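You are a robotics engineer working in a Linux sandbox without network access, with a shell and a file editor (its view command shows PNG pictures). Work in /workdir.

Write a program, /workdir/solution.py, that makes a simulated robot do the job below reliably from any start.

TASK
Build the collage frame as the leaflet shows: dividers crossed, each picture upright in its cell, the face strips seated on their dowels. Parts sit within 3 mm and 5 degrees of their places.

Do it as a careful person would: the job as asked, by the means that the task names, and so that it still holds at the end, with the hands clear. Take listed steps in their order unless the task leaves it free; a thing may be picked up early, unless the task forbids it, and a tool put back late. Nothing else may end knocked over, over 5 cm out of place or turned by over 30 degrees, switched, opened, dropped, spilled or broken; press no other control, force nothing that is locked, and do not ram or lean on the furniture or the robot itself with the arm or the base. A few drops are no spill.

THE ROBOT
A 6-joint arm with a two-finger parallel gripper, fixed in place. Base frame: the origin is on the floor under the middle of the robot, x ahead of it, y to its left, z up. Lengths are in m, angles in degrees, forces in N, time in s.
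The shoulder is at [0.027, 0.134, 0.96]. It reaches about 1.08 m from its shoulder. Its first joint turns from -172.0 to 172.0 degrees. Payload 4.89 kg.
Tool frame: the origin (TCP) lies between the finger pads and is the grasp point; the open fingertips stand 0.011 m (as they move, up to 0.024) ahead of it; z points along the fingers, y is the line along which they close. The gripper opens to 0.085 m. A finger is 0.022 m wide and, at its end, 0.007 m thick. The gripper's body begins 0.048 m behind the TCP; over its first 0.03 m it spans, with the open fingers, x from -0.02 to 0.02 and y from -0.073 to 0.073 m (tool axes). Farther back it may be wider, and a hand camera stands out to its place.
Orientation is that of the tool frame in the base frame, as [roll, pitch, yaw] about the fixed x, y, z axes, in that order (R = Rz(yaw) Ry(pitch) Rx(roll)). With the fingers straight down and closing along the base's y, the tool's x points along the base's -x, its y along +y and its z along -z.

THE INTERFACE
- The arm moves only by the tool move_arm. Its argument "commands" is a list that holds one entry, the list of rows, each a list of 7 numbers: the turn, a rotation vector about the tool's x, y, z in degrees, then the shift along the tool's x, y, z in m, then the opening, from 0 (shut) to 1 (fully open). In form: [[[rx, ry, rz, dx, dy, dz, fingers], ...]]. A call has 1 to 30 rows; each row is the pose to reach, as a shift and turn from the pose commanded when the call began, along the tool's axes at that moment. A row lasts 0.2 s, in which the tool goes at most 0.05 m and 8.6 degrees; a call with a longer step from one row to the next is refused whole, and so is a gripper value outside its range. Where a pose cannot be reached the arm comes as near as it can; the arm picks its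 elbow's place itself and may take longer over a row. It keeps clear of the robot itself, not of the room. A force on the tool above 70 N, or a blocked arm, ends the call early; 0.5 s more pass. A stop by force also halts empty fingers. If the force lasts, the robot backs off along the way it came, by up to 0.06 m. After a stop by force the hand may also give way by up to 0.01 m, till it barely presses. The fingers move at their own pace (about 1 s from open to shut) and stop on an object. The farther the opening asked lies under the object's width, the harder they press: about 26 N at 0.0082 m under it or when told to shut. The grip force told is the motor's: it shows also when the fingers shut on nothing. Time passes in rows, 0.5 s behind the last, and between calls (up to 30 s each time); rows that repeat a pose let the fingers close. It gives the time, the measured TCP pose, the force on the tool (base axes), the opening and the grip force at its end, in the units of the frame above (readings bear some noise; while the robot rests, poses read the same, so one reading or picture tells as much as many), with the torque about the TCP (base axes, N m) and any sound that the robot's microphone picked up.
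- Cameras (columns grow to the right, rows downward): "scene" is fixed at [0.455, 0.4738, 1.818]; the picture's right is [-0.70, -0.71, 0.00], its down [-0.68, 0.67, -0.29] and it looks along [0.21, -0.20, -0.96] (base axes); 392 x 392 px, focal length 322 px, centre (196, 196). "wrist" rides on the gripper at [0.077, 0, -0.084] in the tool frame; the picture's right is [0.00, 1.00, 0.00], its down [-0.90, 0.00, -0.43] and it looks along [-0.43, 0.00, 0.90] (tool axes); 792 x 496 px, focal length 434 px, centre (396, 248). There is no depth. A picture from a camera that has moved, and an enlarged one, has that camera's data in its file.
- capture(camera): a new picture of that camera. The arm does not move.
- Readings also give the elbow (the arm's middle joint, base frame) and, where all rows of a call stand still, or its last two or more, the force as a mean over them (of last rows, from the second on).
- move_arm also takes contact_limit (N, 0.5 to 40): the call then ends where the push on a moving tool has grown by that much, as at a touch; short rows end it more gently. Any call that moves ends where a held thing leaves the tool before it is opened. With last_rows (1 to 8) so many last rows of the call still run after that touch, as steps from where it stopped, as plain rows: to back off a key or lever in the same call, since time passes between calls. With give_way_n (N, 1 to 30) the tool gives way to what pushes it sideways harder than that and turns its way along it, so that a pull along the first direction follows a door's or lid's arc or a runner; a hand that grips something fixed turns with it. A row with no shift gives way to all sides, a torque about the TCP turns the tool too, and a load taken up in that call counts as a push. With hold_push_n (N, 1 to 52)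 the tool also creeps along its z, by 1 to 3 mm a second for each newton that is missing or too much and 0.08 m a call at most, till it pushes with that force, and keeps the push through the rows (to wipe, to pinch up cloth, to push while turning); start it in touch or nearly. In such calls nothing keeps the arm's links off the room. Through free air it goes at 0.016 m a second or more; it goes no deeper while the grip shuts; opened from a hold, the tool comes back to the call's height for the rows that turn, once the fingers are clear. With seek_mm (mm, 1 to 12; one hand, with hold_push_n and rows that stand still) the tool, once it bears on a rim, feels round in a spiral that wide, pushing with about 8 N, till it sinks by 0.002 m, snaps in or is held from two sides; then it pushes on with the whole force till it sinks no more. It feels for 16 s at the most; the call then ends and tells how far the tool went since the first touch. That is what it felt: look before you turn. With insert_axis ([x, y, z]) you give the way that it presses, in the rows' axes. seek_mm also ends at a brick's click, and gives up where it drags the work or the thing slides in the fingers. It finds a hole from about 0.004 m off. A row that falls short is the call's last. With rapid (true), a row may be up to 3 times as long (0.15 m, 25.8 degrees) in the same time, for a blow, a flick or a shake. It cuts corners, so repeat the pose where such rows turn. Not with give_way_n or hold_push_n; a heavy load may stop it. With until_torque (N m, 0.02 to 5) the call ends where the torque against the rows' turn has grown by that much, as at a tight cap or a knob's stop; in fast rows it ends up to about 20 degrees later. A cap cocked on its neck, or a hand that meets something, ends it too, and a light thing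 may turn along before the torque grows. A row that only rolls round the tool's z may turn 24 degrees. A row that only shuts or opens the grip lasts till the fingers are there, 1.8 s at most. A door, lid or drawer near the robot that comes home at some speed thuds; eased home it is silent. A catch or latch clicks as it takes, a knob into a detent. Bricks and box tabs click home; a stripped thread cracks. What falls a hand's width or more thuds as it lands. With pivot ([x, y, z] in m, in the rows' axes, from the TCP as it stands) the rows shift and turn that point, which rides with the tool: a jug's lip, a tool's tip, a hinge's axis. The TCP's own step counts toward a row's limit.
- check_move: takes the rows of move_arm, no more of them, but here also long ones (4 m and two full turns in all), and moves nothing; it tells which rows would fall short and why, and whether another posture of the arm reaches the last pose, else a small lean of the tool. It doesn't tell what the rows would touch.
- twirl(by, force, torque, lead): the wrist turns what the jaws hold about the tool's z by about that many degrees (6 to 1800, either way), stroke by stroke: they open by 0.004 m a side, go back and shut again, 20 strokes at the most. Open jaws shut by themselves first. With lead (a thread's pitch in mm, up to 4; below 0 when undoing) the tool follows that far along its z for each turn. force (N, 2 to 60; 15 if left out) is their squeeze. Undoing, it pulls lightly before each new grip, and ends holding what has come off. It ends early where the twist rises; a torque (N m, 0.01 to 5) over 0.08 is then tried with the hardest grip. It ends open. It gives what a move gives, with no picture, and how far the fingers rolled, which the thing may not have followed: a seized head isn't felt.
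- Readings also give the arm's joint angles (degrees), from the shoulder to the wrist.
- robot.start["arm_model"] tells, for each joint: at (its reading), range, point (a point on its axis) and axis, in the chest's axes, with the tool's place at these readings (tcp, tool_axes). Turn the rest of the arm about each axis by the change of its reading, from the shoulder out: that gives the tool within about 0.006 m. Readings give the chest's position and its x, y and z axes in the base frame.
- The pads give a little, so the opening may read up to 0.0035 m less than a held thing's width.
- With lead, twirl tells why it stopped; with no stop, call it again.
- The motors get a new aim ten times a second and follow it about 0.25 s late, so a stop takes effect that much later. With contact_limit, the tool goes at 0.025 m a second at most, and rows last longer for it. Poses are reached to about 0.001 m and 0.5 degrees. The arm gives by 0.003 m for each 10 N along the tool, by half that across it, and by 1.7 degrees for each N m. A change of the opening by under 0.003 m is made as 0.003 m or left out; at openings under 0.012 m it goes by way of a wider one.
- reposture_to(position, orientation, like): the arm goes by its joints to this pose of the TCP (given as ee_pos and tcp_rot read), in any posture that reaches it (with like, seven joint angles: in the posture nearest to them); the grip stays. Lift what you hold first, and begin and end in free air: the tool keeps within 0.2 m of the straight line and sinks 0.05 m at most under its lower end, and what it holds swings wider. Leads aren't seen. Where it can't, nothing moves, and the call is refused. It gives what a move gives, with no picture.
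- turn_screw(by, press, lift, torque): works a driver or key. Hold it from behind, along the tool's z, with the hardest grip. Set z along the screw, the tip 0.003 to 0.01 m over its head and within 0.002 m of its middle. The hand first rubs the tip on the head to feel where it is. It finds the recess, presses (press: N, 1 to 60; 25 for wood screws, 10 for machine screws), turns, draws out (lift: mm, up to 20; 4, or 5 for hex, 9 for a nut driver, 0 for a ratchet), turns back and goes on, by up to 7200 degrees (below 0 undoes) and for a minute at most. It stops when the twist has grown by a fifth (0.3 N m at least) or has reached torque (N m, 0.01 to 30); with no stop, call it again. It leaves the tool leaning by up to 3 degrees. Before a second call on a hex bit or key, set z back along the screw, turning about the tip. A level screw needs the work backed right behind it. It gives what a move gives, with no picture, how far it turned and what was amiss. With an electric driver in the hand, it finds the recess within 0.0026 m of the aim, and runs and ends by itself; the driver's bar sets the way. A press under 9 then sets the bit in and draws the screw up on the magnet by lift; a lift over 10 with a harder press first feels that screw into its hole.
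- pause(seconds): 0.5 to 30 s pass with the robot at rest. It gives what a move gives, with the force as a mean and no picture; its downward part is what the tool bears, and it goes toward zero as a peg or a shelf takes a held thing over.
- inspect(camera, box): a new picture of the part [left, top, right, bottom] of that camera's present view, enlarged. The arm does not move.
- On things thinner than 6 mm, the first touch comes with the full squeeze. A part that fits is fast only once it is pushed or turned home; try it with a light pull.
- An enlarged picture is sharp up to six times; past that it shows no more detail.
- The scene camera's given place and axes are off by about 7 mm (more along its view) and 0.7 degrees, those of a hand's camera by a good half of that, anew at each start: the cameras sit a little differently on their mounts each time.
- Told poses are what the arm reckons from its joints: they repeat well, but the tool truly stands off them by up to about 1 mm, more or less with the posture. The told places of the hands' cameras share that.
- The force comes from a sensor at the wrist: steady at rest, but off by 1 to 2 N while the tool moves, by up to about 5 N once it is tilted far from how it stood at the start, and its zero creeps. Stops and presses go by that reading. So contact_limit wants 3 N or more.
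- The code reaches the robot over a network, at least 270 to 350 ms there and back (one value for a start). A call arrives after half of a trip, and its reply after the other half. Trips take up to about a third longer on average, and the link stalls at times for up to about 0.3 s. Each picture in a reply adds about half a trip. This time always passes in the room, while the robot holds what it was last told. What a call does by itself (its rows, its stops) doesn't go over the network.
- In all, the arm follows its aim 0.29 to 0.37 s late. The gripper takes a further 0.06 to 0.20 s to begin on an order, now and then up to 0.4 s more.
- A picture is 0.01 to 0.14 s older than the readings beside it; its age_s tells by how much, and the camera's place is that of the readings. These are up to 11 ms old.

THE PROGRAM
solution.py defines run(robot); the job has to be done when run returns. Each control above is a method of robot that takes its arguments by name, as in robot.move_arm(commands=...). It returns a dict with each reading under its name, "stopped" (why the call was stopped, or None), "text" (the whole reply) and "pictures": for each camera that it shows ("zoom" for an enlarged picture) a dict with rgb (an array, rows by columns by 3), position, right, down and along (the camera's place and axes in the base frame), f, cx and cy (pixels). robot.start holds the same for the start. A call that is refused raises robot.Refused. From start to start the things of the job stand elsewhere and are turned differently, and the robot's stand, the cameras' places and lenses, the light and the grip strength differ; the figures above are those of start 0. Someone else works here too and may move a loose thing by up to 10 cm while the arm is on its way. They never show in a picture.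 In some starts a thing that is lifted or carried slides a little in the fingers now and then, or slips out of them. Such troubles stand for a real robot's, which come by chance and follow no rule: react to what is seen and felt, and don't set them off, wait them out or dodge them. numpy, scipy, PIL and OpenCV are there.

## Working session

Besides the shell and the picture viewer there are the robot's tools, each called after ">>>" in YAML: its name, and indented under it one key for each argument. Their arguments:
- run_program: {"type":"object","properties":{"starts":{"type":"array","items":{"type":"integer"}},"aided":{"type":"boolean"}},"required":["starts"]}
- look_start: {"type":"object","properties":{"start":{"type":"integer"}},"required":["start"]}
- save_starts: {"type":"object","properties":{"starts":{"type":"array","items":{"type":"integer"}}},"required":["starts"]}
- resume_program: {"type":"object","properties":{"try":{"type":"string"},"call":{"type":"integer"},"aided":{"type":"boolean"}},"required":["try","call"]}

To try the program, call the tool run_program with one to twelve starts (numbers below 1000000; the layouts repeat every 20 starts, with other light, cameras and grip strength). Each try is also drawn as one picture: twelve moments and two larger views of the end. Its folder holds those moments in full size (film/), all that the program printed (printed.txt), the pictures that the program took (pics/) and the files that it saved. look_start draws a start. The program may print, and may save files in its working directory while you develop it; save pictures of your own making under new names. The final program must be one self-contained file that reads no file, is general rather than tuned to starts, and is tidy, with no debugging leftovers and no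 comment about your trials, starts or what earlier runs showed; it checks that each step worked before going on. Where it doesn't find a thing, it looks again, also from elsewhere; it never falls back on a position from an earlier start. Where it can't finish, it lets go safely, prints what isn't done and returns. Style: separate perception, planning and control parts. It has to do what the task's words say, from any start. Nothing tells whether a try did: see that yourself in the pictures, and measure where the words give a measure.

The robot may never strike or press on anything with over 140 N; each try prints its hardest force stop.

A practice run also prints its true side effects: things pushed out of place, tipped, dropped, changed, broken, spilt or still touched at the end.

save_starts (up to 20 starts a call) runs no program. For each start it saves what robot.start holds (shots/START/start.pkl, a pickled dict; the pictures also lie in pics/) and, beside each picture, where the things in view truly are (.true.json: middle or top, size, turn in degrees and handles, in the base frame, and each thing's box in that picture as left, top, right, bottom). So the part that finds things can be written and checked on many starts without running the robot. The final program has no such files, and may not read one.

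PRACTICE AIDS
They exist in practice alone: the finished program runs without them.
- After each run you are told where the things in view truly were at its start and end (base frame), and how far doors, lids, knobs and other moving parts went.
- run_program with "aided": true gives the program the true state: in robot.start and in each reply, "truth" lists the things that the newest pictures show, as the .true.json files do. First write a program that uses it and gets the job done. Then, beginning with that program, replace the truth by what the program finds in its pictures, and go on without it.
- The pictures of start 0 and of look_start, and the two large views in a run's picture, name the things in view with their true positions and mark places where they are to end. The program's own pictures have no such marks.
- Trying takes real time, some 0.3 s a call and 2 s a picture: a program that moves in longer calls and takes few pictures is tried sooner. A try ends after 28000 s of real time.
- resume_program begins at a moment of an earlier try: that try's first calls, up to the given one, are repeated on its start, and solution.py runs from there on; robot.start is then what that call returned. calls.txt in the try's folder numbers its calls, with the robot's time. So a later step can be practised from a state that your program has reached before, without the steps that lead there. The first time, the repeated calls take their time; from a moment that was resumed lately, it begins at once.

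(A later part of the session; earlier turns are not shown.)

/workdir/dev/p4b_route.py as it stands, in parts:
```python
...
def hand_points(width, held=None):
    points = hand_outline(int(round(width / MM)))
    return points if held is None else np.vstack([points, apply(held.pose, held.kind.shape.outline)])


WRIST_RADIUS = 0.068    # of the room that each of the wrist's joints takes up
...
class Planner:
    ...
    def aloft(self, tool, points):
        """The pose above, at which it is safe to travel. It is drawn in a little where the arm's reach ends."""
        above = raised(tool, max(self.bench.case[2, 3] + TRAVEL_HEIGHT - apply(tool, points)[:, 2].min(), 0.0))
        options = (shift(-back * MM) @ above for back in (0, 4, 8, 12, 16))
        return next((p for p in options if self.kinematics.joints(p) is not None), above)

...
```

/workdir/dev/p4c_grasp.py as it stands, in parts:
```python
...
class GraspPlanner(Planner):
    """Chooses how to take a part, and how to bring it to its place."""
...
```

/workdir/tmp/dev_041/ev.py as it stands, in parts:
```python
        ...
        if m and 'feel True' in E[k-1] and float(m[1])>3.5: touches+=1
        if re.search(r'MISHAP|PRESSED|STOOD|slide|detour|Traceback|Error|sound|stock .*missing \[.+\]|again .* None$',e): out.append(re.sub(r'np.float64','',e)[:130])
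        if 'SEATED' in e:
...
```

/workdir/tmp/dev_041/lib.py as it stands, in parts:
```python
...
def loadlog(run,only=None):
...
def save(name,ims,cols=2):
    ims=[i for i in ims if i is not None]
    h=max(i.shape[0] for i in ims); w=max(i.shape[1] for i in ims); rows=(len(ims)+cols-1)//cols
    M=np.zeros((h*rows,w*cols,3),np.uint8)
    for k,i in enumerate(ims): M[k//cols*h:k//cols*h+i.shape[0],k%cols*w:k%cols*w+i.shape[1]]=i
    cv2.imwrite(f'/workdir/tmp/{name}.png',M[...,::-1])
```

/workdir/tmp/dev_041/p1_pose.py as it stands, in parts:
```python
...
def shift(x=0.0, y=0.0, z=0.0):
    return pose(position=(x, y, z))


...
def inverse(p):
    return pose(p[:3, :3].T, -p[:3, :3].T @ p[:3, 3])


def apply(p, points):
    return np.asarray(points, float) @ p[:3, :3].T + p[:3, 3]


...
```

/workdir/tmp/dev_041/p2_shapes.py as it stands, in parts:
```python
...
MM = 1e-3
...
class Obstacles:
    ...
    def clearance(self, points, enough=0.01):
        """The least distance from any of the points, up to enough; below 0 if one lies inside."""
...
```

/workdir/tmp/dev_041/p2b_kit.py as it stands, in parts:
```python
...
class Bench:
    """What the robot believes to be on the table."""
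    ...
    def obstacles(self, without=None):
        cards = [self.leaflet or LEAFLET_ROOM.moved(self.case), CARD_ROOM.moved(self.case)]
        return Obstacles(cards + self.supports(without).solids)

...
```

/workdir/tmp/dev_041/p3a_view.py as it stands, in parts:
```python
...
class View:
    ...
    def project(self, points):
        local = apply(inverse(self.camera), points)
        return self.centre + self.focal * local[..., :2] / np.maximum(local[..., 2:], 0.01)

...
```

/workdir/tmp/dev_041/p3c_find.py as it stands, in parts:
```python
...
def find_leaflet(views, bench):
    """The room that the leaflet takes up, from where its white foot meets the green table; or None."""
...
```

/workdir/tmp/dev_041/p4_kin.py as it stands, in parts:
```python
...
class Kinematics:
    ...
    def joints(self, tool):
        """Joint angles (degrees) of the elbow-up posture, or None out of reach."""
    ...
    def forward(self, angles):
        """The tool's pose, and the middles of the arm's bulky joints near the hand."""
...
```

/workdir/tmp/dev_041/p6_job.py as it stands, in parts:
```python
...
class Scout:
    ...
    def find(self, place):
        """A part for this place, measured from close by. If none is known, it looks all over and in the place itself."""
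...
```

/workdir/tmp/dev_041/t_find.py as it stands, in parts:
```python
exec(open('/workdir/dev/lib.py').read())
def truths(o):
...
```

```bash
cd /workdir; grep -E "STAGE|MISHAP|slide|clear|slanted|detour \(|PICK|SEATED|PUT|STOOD|again" runs/042_start324/events.txt | sed 's/np.float64//g' | awk '/PICK long face/{f=1} f' | cut -c1-210 | head -90
```

```text
[486 1183s] PICK long face strip cost 0.0 open 44 [-36.89, 0.0, 20.29, 0.0, 0.0, 0.0]
[495 1207s] STAGE long face strip [30.0, 337.0, 51.0]
[496 1209s] MISHAP staged drop
[508 1232s]  again short face strip [142, 140, 141, 143] ('short face strip', 0.9, [-1.06, 316.33, -1.44, 5.09, -0.31, -1.49], 'TRUE none')
[508 1232s]  again long face strip [143, 140, 141] ('long face strip', 1.01, [-0.28, 187.09, -0.68, -0.15, -0.42, 0.16], 'TRUE d[0.4, 0.4, -3.4] dyaw -0.1 tilt 0/0.5')
[508 1232s]  again short face strip [143, 140, 141, 142] ('short face strip', 1.07, [-0.14, 255.52, 0.23, 0.53, 0.19, -0.03], 'TRUE d[0.2, -0.0, -4.3] dyaw 0.1 tilt 0/0.6')
[513 1256s]  again long face strip [144, 145] ('long face strip', 1.09, [-0.13, 187.17, 0.43, 1.72, 0.08, 0.02], 'TRUE d[0.3, 0.3, -4.5] dyaw 0.0 tilt 0/1.7')
[513 1256s] PICK long face strip cost 0.0 open 44 [-36.89, 0.0, 20.29, 0.0, 0.0, 0.0]
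[536 1315s] SEATED long face strip
[541 1325s]  again short face strip [151, 152] ('short face strip', 1.08, [-1.65, 316.25, 0.62, 1.66, 0.16, -1.4], 'TRUE none')
[541 1325s] PICK short face strip cost 0.0 open 44 [-18.89, 0.0, 20.29, 0.0, 0.0, 0.0]
[551 1350s] STAGE short face strip [-1.0, 141.0, 46.0]
[552 1352s] MISHAP staged drop
[564 1375s]  again short face strip [155, 157, 156, 158] ('short face strip', 0.95, [-0.39, 254.89, 0.86, 2.25, -0.15, -0.06], 'TRUE d[0.7, 0.9, -5.1] dyaw 0.0 tilt 0/2.3')
[569 1392s]  again short face strip [159, 160] ('short face strip', 1.09, [0.11, 255.56, -0.12, 1.5, 0.13, 0.05], 'TRUE d[0.2, 0.2, -4.1] dyaw -0.1 tilt 0/1.5')
[569 1392s] PICK short face strip cost 0.0 open 44 [-18.89, 0.0, 20.29, 0.0, 0.0, 0.0]
[594 1459s] SEATED short face strip
[599 1470s]  again long face strip [166, 167] ('long face strip', 0.76, [25.43, 395.14, 0.19, -177.15, -29.91, 0.28], 'TRUE d[0.1, 0.3, 4.5] dyaw -0.1 tilt 180/179.6')
[599 1470s]  detour ((1.6), [0.0, 380.0, 9.24, 0.0, 151.81, 96.71])
[599 1470s] PICK long face strip cost 1.6 open 38 [-3.37, -3.0, -26.98, -0.0, -172.0, -0.0]
[610 1504s]  PUT [0.0, 380.0, 9.24, 0.0, 151.81, 96.71]
[615 1518s]  again long face strip [169, 170] ('long face strip', 0.78, [0.23, 367.43, 5.64, 0.73, -128.95, -124.73], 'TRUE d[0.4, -4.0, 1.1] dyaw 0.4 tilt 90/91.9')
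[615 1518s]  detour ((1.6), [0.0, 356.0, 7.12, 0.0, 37.42, 176.07])
[615 1518s] PICK long face strip cost 1.6 open 32 [-3.41, 19.24, 0.0, 8.61, -123.13, -123.13]
[625 1546s]  PUT [0.0, 356.0, 7.12, 0.0, 37.42, 176.07]
[630 1559s]  again long face strip [172, 173] None
[642 1591s]  again long face strip [178, 179] ('long face strip', 0.88, [1.39, 342.96, 0.45, -0.04, -4.1, -171.52], 'TRUE d[0.3, 0.0, -4.7] dyaw -0.4 tilt 0/2.7')
[642 1591s] PICK long face strip cost 0.0 open 44 [36.89, 0.0, 20.29, 0.0, 0.0, 180.0]
[651 1612s] STAGE long face strip [-12.0, 298.0, 46.0]
[652 1614s] MISHAP staged drop
[664 1637s]  again short face strip [185, 182, 183] ('short face strip', 0.94, [0.99, 139.25, -10.59, 178.23, -0.29, -0.12], 'TRUE none')
[669 1656s]  again long face strip [186, 187] ('long face strip', 0.78, [-23.26, 299.19, 6.0, 7.08, 126.09, 122.04], 'TRUE d[0.1, -4.3, 0.6] dyaw 0.4 tilt 90/91.9')
[669 1656s]  detour ((1.6), [-0.0, 308.0, 7.12, 0.0, 37.42, 176.07])
[669 1656s] PICK long face strip cost 1.6 open 32 [-3.41, 19.24, 0.0, 8.61, -123.13, -123.13]
[679 1684s]  PUT [-0.0, 308.0, 7.12, 0.0, 37.42, 176.07]
[684 1697s]  again long face strip [189, 190] None
[696 1730s]  again long face strip [195, 196] ('long face strip', 0.96, [2.12, 295.98, -0.2, -0.38, 0.43, -172.16], 'TRUE d[-0.0, 0.1, -4.6] dyaw 0.2 tilt 0/0.4')
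[696 1730s] PICK long face strip cost 0.0 open 44 [36.89, 0.0, 20.29, 0.0, 0.0, 180.0]
[718 1784s] SEATED long face strip
[723 1794s]  again short face strip [202, 203] ('short face strip', 0.66, [2.32, 138.63, -8.53, 172.04, 0.02, -0.13], 'TRUE none')
[723 1794s]  detour ((1.0), [-0.0, 248.0, 11.24, 0.0, 151.81, 96.71])
[723 1794s]  slide ([[2.32, 138.63, -8.53, 172.04, 0.02, -0.13], [6.56, 142.87, -8.53, 172.04, 0.02, -0.13]], [-0.05, 3.35, -33.09])
[734 1826s]  again short face strip [205, 206] ('short face strip', 0.63, [5.47, 143.45, -9.99, -179.59, 0.23, -0.22], 'TRUE none')
[734 1826s]  detour ((2.2), [-0.0, 248.0, 11.24, 0.0, 151.81, 96.71])
[734 1826s] PICK short face strip cost 2.2 open 32 [0.0, -3.0, -28.72, 0.0, 180.0, 0.0]
[745 1861s]  PUT [-0.0, 248.0, 11.24, 0.0, 151.81, 96.71]
[750 1874s]  again short face strip [208, 209] ('short face strip', 0.99, [0.55, 246.37, 0.81, -0.68, -179.99, -1.68], 'TRUE none')
[750 1874s]  detour ((0.0), [-0.0, 248.0, 11.24, 0.0, 151.81, 96.71])
[750 1874s] PICK short face strip cost 0.0 open 38 [0.0, -3.0, -27.22, 0.0, 180.0, 0.0]
[760 1902s]  PUT [-0.0, 248.0, 11.24, 0.0, 151.81, 96.71]
[765 1914s]  again short face strip [211, 212] ('short face strip', 1.01, [-0.02, 264.23, 0.75, -0.01, -179.97, -1.12], 'TRUE none')
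[765 1914s]  detour ((0.0), [-0.0, 248.0, 11.24, 0.0, 151.81, 96.71])
[765 1914s] PICK short face strip cost 0.0 open 38 [0.0, -3.0, -27.22, 0.0, 180.0, 0.0]
[777 1946s]  PUT [-0.0, 248.0, 11.24, 0.0, 151.81, 96.71]
[782 1959s]  again short face strip [214, 215] ('short face strip', 1.0, [0.35, 263.96, 0.02, -0.37, -179.92, 0.47], 'TRUE none')
[782 1959s]  detour ((0.0), [-0.0, 248.0, 11.24, 0.0, 151.81, 96.71])
[782 1959s] PICK short face strip cost 0.0 open 38 [0.0, -3.0, -27.22, 0.0, 180.0, 0.0]
[793 1991s]  PUT [-0.0, 248.0, 11.24, 0.0, 151.81, 96.71]
[798 2003s]  again short face strip [217, 218] ('short face strip', 1.01, [0.11, 264.21, 0.62, 0.84, 179.97, 0.54], 'TRUE none')
[798 2003s]  detour ((0.0), [-0.0, 248.0, 11.24, 0.0, 151.81, 96.71])
[798 2003s] PICK short face strip cost 0.0 open 38 [0.0, -3.0, -27.22, 0.0, 180.0, 0.0]
[809 2033s]  PUT [-0.0, 248.0, 11.24, 0.0, 151.81, 96.71]
[814 2046s]  again short face strip [220, 221] ('short face strip', 1.0, [0.91, 263.71, 1.09, -0.68, -179.94, -1.56], 'TRUE none')
[814 2046s]  detour ((0.0), [-0.0, 248.0, 11.24, 0.0, 151.81, 96.71])
[814 2046s] PICK short face strip cost 0.0 open 38 [0.0, -3.0, -27.22, 0.0, 180.0, 0.0]
[824 2074s]  PUT [-0.0, 248.0, 11.24, 0.0, 151.81, 96.71]
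[829 2087s]  again short face strip [223, 224] ('short face strip', 1.02, [-0.1, 263.91, 0.74, 0.11, 179.92, 1.02], 'TRUE none')
[829 2087s]  detour ((0.0), [-0.0, 248.0, 11.24, 0.0, 151.81, 96.71])
[829 2087s] PICK short face strip cost 0.0 open 38 [0.0, -3.0, -27.22, 0.0, 180.0, 0.0]
[839 2115s]  PUT [-0.0, 248.0, 11.24, 0.0, 151.81, 96.71]
[844 2127s]  again short face strip [226, 227] ('short face strip', 1.01, [0.68, 264.52, 0.93, 0.88, 179.87, 1.29], 'TRUE none')
[844 2127s]  detour ((0.0), [-0.0, 248.0, 11.24, 0.0, 151.81, 96.71])
[844 2127s] PICK short face strip cost 0.0 open 38 [0.0, -3.0, -27.22, 0.0, 180.0, 0.0]
[855 2158s]  PUT [-0.0, 248.0, 11.24, 0.0, 151.81, 96.71]
[860 2170s]  again short face strip [229, 230] ('short face strip', 1.01, [1.81, 264.48, 0.74, 0.97, 179.86, 0.89], 'TRUE none')
[860 2170s]  detour ((0.0), [-0.0, 248.0, 11.24, 0.0, 151.81, 96.71])
[860 2170s] PICK short face strip cost 0.0 open 38 [0.0, -3.0, -27.22, 0.0, 180.0, 0.0]
[871 2200s]  PUT [-0.0, 248.0, 11.24, 0.0, 151.81, 96.71]
[876 2212s]  again short face strip [232, 233] ('short face strip', 1.01, [0.71, 264.53, 0.51, -0.37, 179.99, 0.36], 'TRUE none')
[876 2212s]  detour ((0.0), [-0.0, 248.0, 11.24, 0.0, 151.81, 96.71])
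[876 2212s] PICK short face strip cost 0.0 open 38 [0.0, -3.0, -27.22, 0.0, 180.0, 0.0]
[886 2241s]  PUT [-0.0, 248.0, 11.24, 0.0, 151.81, 96.71]
[891 2253s]  again short face strip [235, 236] ('short face strip', 1.01, [0.14, 264.13, 1.03, -0.4, 179.96, 0.87], 'TRUE none')
[891 2253s]  detour ((0.0), [-0.0, 248.0, 11.24, 0.0, 151.81, 96.71])
[891 2253s] PICK short face strip cost 0.0 open 38 [0.0, -3.0, -27.22, 0.0, 180.0, 0.0]
[903 2285s]  PUT [-0.0, 248.0, 11.24, 0.0, 151.81, 96.71]
[908 2297s]  again short face strip [238, 239] ('short face strip', 0.99, [-0.25, 264.58, 0.33, -0.11, 179.89, 0.24], 'TRUE none')
[908 2297s]  detour ((0.0), [-0.0, 248.0, 11.24, 0.0, 151.81, 96.71])
[908 2297s] PICK short face strip cost 0.0 open 38 [0.0, -3.0, -27.22, 0.0, 180.0, 0.0]
[919 2327s]  PUT [-0.0, 248.0, 11.24, 0.0, 151.81, 96.71]
```

```bash
cd /workdir && python3 - <<'E'
import glob,re,numpy as np
from scipy.spatial.transform import Rotation as R
def roll(t): 
    m=R.from_rotvec(np.radians(t[3:])).as_matrix(); return round(np.degrees(np.arctan2(m[2,1],m[2,2])))
from collections import Counter
for f in sorted(glob.glob('/workdir/runs/0[234]*/events.txt')):
    L=open(f).read().replace('np.float64','').split('\n'); out=[]
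    for i,l in enumerate(L):
        if ' PUT ' in l:
            pk=next(x for x in L[i::-1] if 'PICK' in x)
            if 'strip' not in pk: continue
            name=re.search(r'PICK (.*?) cost',pk).group(1); t=eval(l[l.index('PUT')+4:])
            fl=next(x for x in L[i::-1] if 'feel' in x)
            j=next((k for k in range(i,len(L)) if 'PICK '+name in L[k]),None)
            ag=next((x for x in L[j:i:-1] if 'again '+name in x and 'None' not in x),'') if j else ''
            m=re.search(r"\[(-?[\d.]+, -?[\d.]+, -?[\d.]+, -?[\d.]+, -?[\d.]+, -?[\d.]+)\]",ag[ag.find('('):])
            g=eval(pk[pk.index('[',pk.index('open')):])
            out.append(f"{name[:5]} put y{t[1]:.0f} z{t[2]} roll {roll(t)} {'touch' if 'True' in fl else ''} -> {m and roll(eval(m.group(0)))}"+(f' g{g}' if abs(roll(t))>100 else ''))
    if out: print(f.split('/')[-2],dict(Counter(out)))
E
grep -nE "case v" runs/042_start324/events.txt | awk -F'[][,]' '{ if ($4*$4+$5*$5>4) print }' | head
```

```text
021_start11 {'long  put y200 z0.0 roll 0 touch -> 0': 4, 'long  put y356 z7.24 roll 115  -> 91 g[-64.0, -3.0, -28.72, 180.0, 0.0, 0.0]': 1, 'long  put y308 z5.12 roll 24  -> 91': 1, 'long  put y308 z5.12 roll 24  -> 0': 1, 'long  put y200 z0.0 roll 0 touch -> None': 1}
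021_start16 {'long  put y380 z0.0 roll 0 touch -> 1': 1}
021_start3 {'long  put y380 z5.12 roll 24  -> -1': 1, 'long  put y200 z0.0 roll 0 touch -> -1': 1}
026_start25 {'long  put y344 z7.21 roll 40  -> 5': 1}
026_start30 {'long  put y284 z7.24 roll 115  -> 93 g[0.0, -3.0, -27.22, 0.0, 180.0, 0.0]': 1}
026_start39 {'short put y260 z0.0 roll 0 touch -> 0': 1, 'short put y236 z0.0 roll 0 touch -> 1': 1}
028_start55 {'long  put y380 z1.67 roll -12  -> 1': 1}
028_start58 {'long  put y200 z2.0 roll 0 touch -> -2': 1}
029_start44 {'long  put y272 z4.0 roll 0 touch -> -2': 1}
029_start51 {'long  put y356 z7.24 roll 115  -> 92 g[-3.37, -3.0, -28.48, 179.56, 0.0, -12.56]': 1, 'long  put y344 z6.32 roll 32  -> 0': 1}
030_start63 {'long  put y356 z7.12 roll 24  -> -1': 1}
031_start65 {'long  put y308 z10.32 roll 32  -> -1': 1}
031_start71 {'long  put y332 z9.24 roll 115  -> 91 g[-64.0, -3.0, -28.72, 180.0, 0.0, 0.0]': 1, 'long  put y320 z6.32 roll 32  -> 0': 1}
031_start75 {'long  put y380 z1.67 roll -12  -> 3': 1}
031_start78 {'long  put y200 z2.0 roll 0 touch -> -3': 1}
031_start83 {'long  put y344 z7.12 roll 24  -> -2': 1}
042_start320 {'short put y200 z-0.0 roll 0 touch -> 0': 1}
042_start324 {'long  put y380 z9.24 roll 115  -> 92 g[-3.37, -3.0, -26.98, -0.0, -172.0, -0.0]': 1, 'long  put y356 z7.12 roll 24  -> 3': 1, 'long  put y308 z7.12 roll 24  -> 0': 1, 'short put y248 z11.24 roll 115  -> 179 g[0.0, -3.0, -28.72, 0.0, 180.0, 0.0]': 1, 'short put y248 z11.24 roll 115  -> 179 g[0.0, -3.0, -27.22, 0.0, 180.0, 0.0]': 7, 'short put y248 z11.24 roll 115  -> -180 g[0.0, -3.0, -27.22, 0.0, 180.0, 0.0]': 1, 'short put y248 z11.24 roll 115  -> 180 g[0.0, -3.0, -27.22, 0.0, 180.0, 0.0]': 7, 'short put y248 z11.24 roll 115  -> None g[0.0, -3.0, -27.22, 0.0, 180.0, 0.0]': 1}
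042_start327 {'short put y344 z0.0 roll 0 touch -> 0': 1, 'long  put y284 z7.12 roll 24  -> -2': 1}
042_start328 {'short put y224 z0.0 roll 0  -> 2': 1, 'long  put y296 z7.24 roll 115  -> 92 g[-3.37, -3.0, -28.48, 179.56, 0.0, -12.56]': 1, 'long  put y284 z7.12 roll 24  -> -2': 1}
042_start336 {'long  put y380 z2.0 roll 0 touch -> 178': 1, 'long  put y380 z8.76 roll 104 touch -> -180 g[0.0, 4.77, -20.69, 0.0, 178.46, 23.49]': 1, 'short put y332 z-0.0 roll 0 touch -> 2': 1, 'long  put y344 z7.12 roll 24  -> 1': 1}
```

```bash
cd /workdir; python3 - <<'E'
import re
L=open('/workdir/runs/042_start324/events.txt').read().replace('np.float64','').split('\n')
for i,l in enumerate(L):
    m=re.search(r'case v\d+ (\[.*\]|None)',l)
    if m and (m[1]=='None' or max(map(abs,eval(m[1])[:2]))>1.5):
        print('-----'); print('\n'.join(x[:230] for x in L[max(i-14,0):i+1]))
E
```

```text
(no output)
```

```bash
cd /workdir && grep -E "STAGE|MISHAP|slide|clear|slanted|detour|PICK|SEATED|PUT|STOOD|again long d|feel True" runs/042_start328/events.txt | sed 's/np.float64//g' | cut -c1-220 | awk '/STAGE/{n++} n>=2' | head -36; echo; tail -22 runs/042_start333/events.txt | sed 's/np.float64//g' | cut -c1-220
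```

```text
[87 206s] STAGE long divider [-121.0, -1.0, 35.0]
[88 209s] MISHAP staged drop
[100 234s]  again long divider [35, 34, 37, 36] ('long divider', 0.78, [-113.47, -0.34, -10.4, 2.04, -0.65, 89.38], 'TRUE d[-0.4, -1.1, -2.3] dyaw -0.4 tilt 0/2.0')
[105 249s]  again long divider [38, 39] ('long divider', 0.8, [-119.74, -0.38, -11.58, 1.55, 1.68, 89.68], 'TRUE d[-0.2, -1.0, -1.1] dyaw 0.2 tilt 0/2.0')
[105 249s]  detour None
[105 249s]  slide ([[-119.74, -0.38, -11.58, 1.55, 1.68, 89.68], [-123.96, 3.89, -11.58, 1.55, 1.68, 89.68]], [0.0, 0.86, 31.31])
[109 264s]   feel True [-0.0, -0.2, 3.3] [0.2, -0.3, 0.7]
[116 280s]  again long divider [41, 42] ('long divider', 0.93, [-120.22, 1.47, -12.6, -0.82, -0.76, 89.6], 'TRUE d[-0.7, -0.9, -0.1] dyaw 0.3 tilt 0/1.1')
[116 280s]  detour ((5.4), [-117.0, -180.0, -13.0, 0.0, -0.0, 135.0])
[116 280s] PICK long divider cost 5.4 open 8 [-35.66, 0.0, 25.48, 0.0, 0.0, 0.0]
[120 295s]   feel True [-0.2, -0.5, 5.2] [-0.4, -0.5, 1.1]
[120 295s] MISHAP the fingers met something on their way to the long divider
[132 320s]  again long divider [45, 44, 46, 47] ('long divider', 0.82, [-120.86, 1.33, -12.38, -0.64, -0.63, 89.66], 'TRUE d[-0.1, -0.6, -0.6] dyaw 0.2 tilt 0/0.8')
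[137 333s]  again long divider [48, 49] ('long divider', 0.61, [-110.07, -0.09, -13.66, 70.14, 69.28, 71.6], 'TRUE d[1.1, -1.2, -4.3] dyaw -1.3 tilt 90/90.0')
[137 333s]  detour None
[137 333s]  detour ((5.0), [0.0, 61.0, 6.0, 0.0, 127.28, 127.28])
[137 333s]  detour ((4.0), [0.0, 61.0, 6.0, 0.0, 127.28, 127.28])
[137 333s]  detour ((5.0), [0.0, 61.0, 6.0, 0.0, 127.28, 127.28])
[137 333s]  detour ((5.0), [0.0, 61.0, 6.0, 0.0, 127.28, 127.28])
[137 333s]  detour ((5.0), [0.0, 61.0, 6.0, 0.0, 127.28, 127.28])
[137 333s]  detour ((4.0), [0.0, 61.0, 6.0, 0.0, 127.28, 127.28])
[137 333s]  detour ((4.0), [0.0, 61.0, 6.0, 0.0, 127.28, 127.28])
[137 333s]  detour ((4.0), [0.0, 61.0, 6.0, 0.0, 127.28, 127.28])
[137 333s]  detour ((5.0), [0.0, 61.0, 6.0, 0.0, 127.28, 127.28])
[137 333s]  detour ((4.0), [0.0, 61.0, 6.0, 0.0, 127.28, 127.28])
[137 333s]  detour ((5.0), [0.0, 61.0, 6.0, 0.0, 127.28, 127.28])
[137 333s]  detour ((5.0), [0.0, 61.0, 6.0, 0.0, 127.28, 127.28])
[137 333s]  detour ((5.0), [0.0, 61.0, 6.0, 0.0, 127.28, 127.28])
[137 333s]  detour ((4.0), [0.0, 61.0, 6.0, 0.0, 127.28, 127.28])
[137 333s]  detour ((4.0), [0.0, 61.0, 6.0, 0.0, 127.28, 127.28])
[137 333s]  detour ((4.0), [0.0, 61.0, 6.0, 0.0, 127.28, 127.28])
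[137 333s]  slide None
[137 333s]  slanted None
[137 333s]  clear None
[137 333s] MISHAP found no way to take the long divider
[149 385s]  again long divider [51, 50, 53, 52] ('long divider', 0.81, [-120.81, 1.3, -12.77, -0.4, -0.88, 89.73], 'TRUE d[-0.3, -0.6, -0.1] dyaw 0.2 tilt 0/1.0')

[520 1248s]   feel True [0.4, 0.2, 65.1] [0.6, -0.1, 0.8]
[525 1260s] Traceback (most recent call last):
  File "solution.py", line 2253, in run
    try: _run(robot)
         ~~~~^^^^^^^
  File "solution.py", line 2181, in run
    builder.build()
    ~~~~~~~~~~~~~^^
  File "solution.py", line 2286, in _build
    if not s.do_step([p for p in b.places if p.step==step]): break
           ~~~~~~~~~^^^^^^^^^^^^^^^^^^^^^^^^^^^^^^^^^^^^^^^
  File "solution.py", line 2156, in do_step
    self.advance(place)
    ~~~~~~~~~~~~^^^^^^^
  File "solution.py", line 2121, in advance
    self.insert(place, plan[1])
    ~~~~~~~~~~~^^^^^^^^^^^^^^^^
  File "solution.py", line 2270, in _ins
    path=polyline([arm.aim]+path,.012); here=lambda t:(inverse(b.case)@t@s.held.pose)[:3,3]
                  ~~~~~~~~~^~~~~
TypeError: can only concatenate list (not "NoneType") to list
```

```bash
cd /workdir && python3 - <<'E'
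import re
L=open('/workdir/runs/042_start324/events.txt').read().replace('np.float64','').split('\n')
print([l for l in L if 'case v' in l][-6:])
print('\n'.join(x[:200] for x in L[-26:]))
E
echo; sed 's/np.float64//g' runs/042_start333/events.txt | awk '/PICK long face/{n++} n>=1' | head -60 | cut -c1-200
```

```text
['[594 1459s]   case v164 [-0.02, -0.21, 0.18, 0.02, -0.02, -0.05]', '[638 1575s]   case v174 [0.44, 0.43, 0.01, -0.01, 0.01, 0.09]', '[664 1637s]   case v182 [-0.29, 0.11, 0.17, -0.0, 0.01, -0.03]', '[692 1713s]   case v191 [0.07, -0.19, 0.26, 0.02, 0.02, 0.05]', '[706 1752s]   case v199 [-0.58, -0.85, -0.47, -0.0, 0.0, 0.04]', '[718 1784s]   case v200 [-0.15, 0.26, -0.54, 0.01, 0.01, -0.13]']
[942 2390s]   lying v246 q0.63 [0.27, 0.14, -0.0, -0.07, 0.05, 0.22]
[944 2395s]   feel False [0.2, -0.3, 0.1] [-0.2, 0.6, -1.6]
[948 2406s]   feel False [-0.3, 0.1, -0.3] [0.0, 1.4, -1.4]
[950 2410s]  PUT [-0.0, 248.0, 11.24, 0.0, 151.81, 96.71]
[955 2422s]  again short face strip [247, 248] ('short face strip', 1.01, [0.16, 265.69, 0.59, -1.74, -179.95, -0.51], 'TRUE none')
[955 2422s]  detour ((0.0), [-0.0, 248.0, 11.24, 0.0, 151.81, 96.71])
[955 2422s] PICK short face strip cost 0.0 open 38 [0.0, -3.0, -27.22, 0.0, 180.0, 0.0]
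[958 2432s]   lying v249 q0.71 [0.19, 0.61, -0.01, -0.07, 0.07, 0.14]
[959 2436s]   feel False [0.6, 0.3, 0.2] [-0.3, -0.4, -1.1]
[963 2447s]   feel False [0.0, 0.5, -0.3] [-0.6, 1.2, -1.0]
[965 2451s]  PUT [-0.0, 248.0, 11.24, 0.0, 151.81, 96.71]
[970 2464s]  again short face strip [250, 251] ('short face strip', 1.01, [0.2, 264.88, 0.7, 0.64, 179.95, 1.09], 'TRUE none')
[970 2464s]  detour ((0.0), [-0.0, 248.0, 11.24, 0.0, 151.81, 96.71])
[970 2464s] PICK short face strip cost 0.0 open 38 [0.0, -3.0, -27.22, 0.0, 180.0, 0.0]
[973 2474s]   lying v252 q0.78 [0.11, 0.39, 0.02, -0.09, 0.12, 0.07]
[974 2478s]   feel False [0.6, -0.0, -0.1] [0.1, -0.3, -0.7]
[978 2488s]   feel False [-0.3, 0.0, 0.4] [0.2, 1.9, -1.1]
[980 2492s]  PUT [-0.0, 248.0, 11.24, 0.0, 151.81, 96.71]
[985 2504s]  again short face strip [253, 254] ('short face strip', 1.0, [-0.31, 264.03, 0.54, 0.39, 179.95, 0.05], 'TRUE none')
[985 2504s]  detour ((0.0), [-0.0, 248.0, 11.24, 0.0, 151.81, 96.71])
[985 2504s] PICK short face strip cost 0.0 open 38 [0.0, -3.0, -27.22, 0.0, 180.0, 0.0]
[988 2514s]   lying v255 q0.82 [0.17, 0.41, 0.03, -0.08, 0.15, 0.13]
[989 2518s]   feel False [-0.3, 0.1, -0.4] [-0.1, 0.5, -1.1]
[993 2529s]   feel False [0.5, -0.2, -0.1] [-0.8, 1.4, -0.9]
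[995 2533s]  PUT [-0.0, 248.0, 11.24, 0.0, 151.81, 96.71]


[447 1063s] PICK long face strip cost 0.0 open 44 [36.26, 0.0, 20.29, 0.0, 0.0, 180.0]
[450 1070s]   lying v117 q0.71 [-0.11, 0.43, 0.07, 0.04, -0.02, -0.12]
[451 1074s]   feel False [-0.1, 0.3, 0.2] [-0.3, 0.3, 1.3]
[454 1079s]   held v118 q0.82 [-0.53, -0.04, -0.32, -0.03, 0.69, 0.0] w30.0 at [22.72, 410.59, 25.79] TRUE d[-0.7, 0.3, -5.2] dyaw 0.4 tilt 0/0.7
[457 1089s] STAGE long face strip [83.0, 187.0, 47.0]
[458 1092s] MISHAP staged drop
[470 1114s]   case v119 [0.29, 0.04, -0.01, 0.1, -0.05, -0.05]
[470 1114s]  again long face strip [121, 119, 122, 120] ('long face strip', 0.92, [-3.1, 177.02, 0.0, 4.19, 0.08, 7.03], 'TRUE d[-0.2, -0.1, -5.0] dyaw 0.1 tilt 0/4.2')
[470 1114s]  again short face strip [119, 121, 120, 122] ('short face strip', 1.01, [-0.4, 255.87, -0.52, 1.05, 0.41, 0.3], 'TRUE d[0.0, 0.0, -4.5] dyaw -0.2 tilt 0/1.1')
[470 1114s] stock 13 missing []
[475 1132s]  again long face strip [123, 124] ('long face strip', 1.05, [-3.27, 176.92, -0.15, 0.6, 0.11, 7.07], 'TRUE d[-0.0, -0.0, -4.8] dyaw 0.0 tilt 0/0.6')
[475 1132s] PICK long face strip cost 0.0 open 44 [-36.26, 0.0, 20.29, 0.0, 0.0, 0.0]
[478 1140s]   lying v125 q0.87 [0.36, -0.02, -0.01, -0.02, 0.11, 0.13]
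[479 1144s]   feel False [-0.1, 0.3, -0.5] [0.5, -0.1, 0.9]
[482 1148s]   held v126 q0.80 [0.38, -0.18, 0.16, 0.17, -1.46, -0.0] w30.0 at [-2.99, 176.86, 25.33] TRUE d[-0.3, 1.0, -5.3] dyaw 0.1 tilt 0/1.5
[484 1153s]   held v127 q0.79 [-0.42, 0.22, -1.78, -0.02, 0.82, -0.0] w30.0 at [120.53, 0.61, 41.66] TRUE d[0.5, -0.5, -5.6] dyaw -0.2 tilt 2/1.1
[484 1153s]   case v127 [0.2, 0.01, -0.24, 0.01, 0.01, 0.01]
[486 1160s]   line_up False [2.7, 0.9]
[487 1165s]   feel False [-0.4, -0.5, 1.9] [-0.6, -0.3, 4.4]
[487 1165s]   height 3.4
[494 1182s]   case v128 [-0.44, -0.19, 0.51, -0.01, 0.02, 0.07]
[494 1182s]   seat v128 q0.89 [0.18, 0.03, 0.28, 0.07, -0.01, -0.19] TRUE d[0.3, -0.1, -5.4] dyaw 0.2 tilt 0/0.1
[494 1182s]   height 0.3
[494 1182s] SEATED long face strip
[499 1193s]  again long face strip [130, 131] None
[507 1209s]   case v132 [-0.05, -0.0, -0.06, 0.02, 0.01, -0.08]
[507 1209s]  again short face strip [132, 134, 133] ('short face strip', 1.03, [-0.46, 255.91, -0.25, 1.51, -0.57, -0.14], 'TRUE d[0.3, 0.1, -5.0] dyaw 0.2 tilt 0/1.6')
[507 1209s] stock 12 missing []
[511 1226s]  again long face strip [136, 137] ('long face strip', 1.04, [172.08, 21.41, 7.67, 13.64, -26.64, 142.73], 'TRUE d[-0.8, 1.9, -4.7] dyaw -0.3 tilt 22/22.7')
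[511 1226s] PICK long face strip cost 0.0 open 44 [36.26, 0.0, 20.29, 0.0, 0.0, 180.0]
[514 1233s]   lying v138 q0.76 [0.13, 0.31, 0.09, 0.04, 0.06, -0.14]
[515 1237s]   feel False [0.1, 0.1, 0.1] [0.4, -0.2, 0.5]
[518 1242s]   held v139 q0.79 [-0.07, 0.08, 0.07, 0.01, -0.38, -0.01] w30.0 at [171.69, 21.02, 32.78] TRUE d[-0.5, 2.3, -4.8] dyaw 0.1 tilt 22/22.3
[519 1244s] MISHAP found no free way for the arm
[520 1248s]   feel True [0.4, 0.2, 65.1] [0.6, -0.1, 0.8]
[525 1260s] Traceback (most recent call last):
  File "solution.py", line 2253, in run
    try: _run(robot)
         ~~~~^^^^^^^
  File "solution.py", line 2181, in run
    builder.build()
    ~~~~~~~~~~~~~^^
  File "solution.py", line 2286, in _build
    if not s.do_step([p for p in b.places if p.step==step]): break
           ~~~~~~~~~^^^^^^^^^^^^^^^^^^^^^^^^^^^^^^^^^^^^^^^
  File "solution.py", line 2156, in do_step
    self.advance(place)
    ~~~~~~~~~~~~^^^^^^^
  File "solution.py", line 2121, in advance
    self.insert(place, plan[1])
    ~~~~~~~~~~~^^^^^^^^^^^^^^^^
  File "solution.py", line 2270, in _ins
    path=polyline([arm.aim]+path,.012); here=lambda t:(inverse(b.case)@t@s.held.pose)[:3,3]
                  ~~~~~~~~~^~~~~
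TypeError: can only concatenate list (not "NoneType") to list
```

```bash
cd /workdir && cat > tmp/x.py <<'E'
exec(open('/workdir/dev/lib.py').read())
L,op,vs=loadlog('042_start324',range(200,216))
b=Bench(vs[202].case)
for p in b.places: p.filled=p.kind.family=='divider' or (p.kind.family=='strip' and p is not b.places[-1])
for k in range(200,216):
    v=vs[k]; rails=[(x,y,-9) for x in (-41,-29,29,41) for y in (160,420)]+[(x,y,0) for x in(-102,102) for y in (-120,120)]+[(-150+s*6.5,y,-14) for s in(-1,1) for y in (218,342)]
    im=v.rgb.copy()
    for q in v.project(apply(b.case,np.array(rails)*MM)): cv2.circle(im,tuple(np.clip(q,-999,999).astype(int)),5,(255,0,255),-1)
    cv2.putText(im,str(k),(20,40),0,1.4,(255,0,0),3); v.im=cv2.resize(im,None,fx=.62,fy=.62)
save('m324',[vs[k].im for k in (203,204,205,206,207,208,209,210,211)],3)
L,op,vs=loadlog('042_start333',())
b=Bench(L['case']); LV=loadlog('042_start333',range(23))[2]; b.leaflet=find_leaflet(LV[1:22],b)
pl=GraspPlanner(L['start'],op,b); v=vs[139]; pts=hand_points(v.width,v.held)
ob=b.obstacles(); up=pl.aloft(v.tool,pts)
print('leaflet foot',apply(inverse(b.case),b.leaflet.corners)[[0,4]]*1e3)
for n,t in (('start',v.tool),('up',up),('back10',shift(-.01)@up),('back30',shift(-.03)@up)):
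    a=pl.kinematics.joints(t)
    print(n,t[:3,3],'hand',ob.clearance(apply(t,hand_points(v.width)),.05),'load',ob.clearance(apply(t@v.held.pose,v.held.kind.shape.outline),.05),'wrist',a is not None and ob.clearance(pl.kinematics.forward(a)[1],.2)-WRIST_RADIUS,a)
E
OMP_NUM_THREADS=1 python3 tmp/x.py; cat dev/p4_kin.py
```

```text
leaflet foot [[ 235.7066 -169.1396  -29.    ]
 [ 152.5139  258.8499  -29.    ]]
start [0.9083 0.2001 0.8303] hand 0.031799399435197384 load -0.040893516901503 wrist 0.1129512773428708 [-1.7051 63.1703 40.0617 98.492  67.8556 32.6579]
up [0.9083 0.2001 0.8626] hand 0.05 load -0.036380955067450205 wrist 0.1265681030500469 [-1.7051 61.7898 37.9717 95.0216 67.8556 32.6579]
back10 [0.8983 0.2001 0.8626] hand 0.05 load -0.027474770164231166 wrist 0.132 [-1.7251 59.7204 42.0318 97.0041 67.8573 32.6363]
back30 [0.8783 0.2001 0.8626] hand 0.05 load -0.00966240035779331 wrist 0.132 [ -1.7667  56.0342  49.1945 100.4638  67.8607  32.5916]
# ======================================================================================
# Planning: reach, clearance, viewpoints and routes
# ======================================================================================

class Kinematics:
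    """Closed-form kinematics of the arm, with its lengths taken from the robot's own model."""

    def __init__(self, start):
        model = start["arm_model"]
        real = [0, 1, 3, 4, 5, 6]
        points = np.array(model["point"])[real] + start["chest position"]
        axes = np.array(model["axis"])[real]
        tcp = np.array(model["tcp"]) + start["chest position"]
        side = unit(axes[1])
        in_plane = points - np.outer((points - points[0]) @ side, side)
        self.base = points[0]
        self.offset = (points[5] - points[0]) @ side
        self.upper = np.linalg.norm(in_plane[2] - in_plane[1])
        self.fore = np.linalg.norm(in_plane[3] - in_plane[2])
        self.link = (points[5] - points[4]) @ -axes[4]
        self.hand = (tcp - points[4]) @ axes[5]
        self.limits = np.array(model["range"])[real] + [4.0, -4.0]
        self.limits[2, 0] = 14.0

    def joints(self, tool):
        """Joint angles (degrees) of the elbow-up posture, or None out of reach."""
        x, z = tool[:3, 0], tool[:3, 2]
        wrist = tool[:3, 3] - self.hand * z - self.base
        radius = np.hypot(wrist[0], wrist[1])
        if radius < self.offset + 0.12:
            return None
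        pan = np.arctan2(wrist[1], wrist[0]) - np.arcsin(self.offset / radius)
        out, side = np.array([np.cos(pan), np.sin(pan), 0.0]), np.array([-np.sin(pan), np.cos(pan), 0.0])
        if abs(z @ side) > 0.93:
            return None
        link = unit(np.cross(z, side))
        reach, height = (wrist - self.link * link) @ out, (wrist - self.link * link)[2]
        cosine = (reach ** 2 + height ** 2 - self.upper ** 2 - self.fore ** 2) / (2 * self.upper * self.fore)
        if abs(cosine) > 1.0:
            return None
        elbow = np.arccos(cosine)
        lift = np.arctan2(reach, height) - np.arctan2(self.fore * np.sin(elbow), self.upper + self.fore * cosine)
        bend = lift + elbow + np.arctan2(link[2], link @ out)
        roll = np.arctan2(-x @ np.cross(z, link), -x @ link)
        angles = np.degrees([pan, lift, elbow, bend, np.arccos(z @ side), roll])
        inside = np.all(angles >= self.limits[:, 0]) and np.all(angles <= self.limits[:, 1])
        return angles if inside else None

    def forward(self, angles):
        """The tool's pose, and the middles of the arm's bulky joints near the hand."""
        pan, lift, elbow, bend, swing, roll = np.radians(angles)
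        out, side = np.array([np.cos(pan), np.sin(pan), 0.0]), np.array([-np.sin(pan), np.cos(pan), 0.0])
        forearm_end = (self.base + self.upper * (np.sin(lift) * out + np.cos(lift) * Z)
                       + self.fore * (np.sin(lift + elbow) * out + np.cos(lift + elbow) * Z))
        rise = bend - lift - elbow
        link = np.cos(rise) * out + np.sin(rise) * Z
        z = np.cos(swing) * side + np.sin(swing) * np.cross(side, link)
        x = -np.cos(roll) * link - np.sin(roll) * np.cross(z, link)
        corner = forearm_end + self.offset * side
        wrist = corner + self.link * link
        tool = pose(np.column_stack([x, np.cross(z, x), z]), wrist + self.hand * z)
        return tool, np.array([forearm_end, (forearm_end + corner) / 2, corner, (corner + wrist) / 2, wrist])
```

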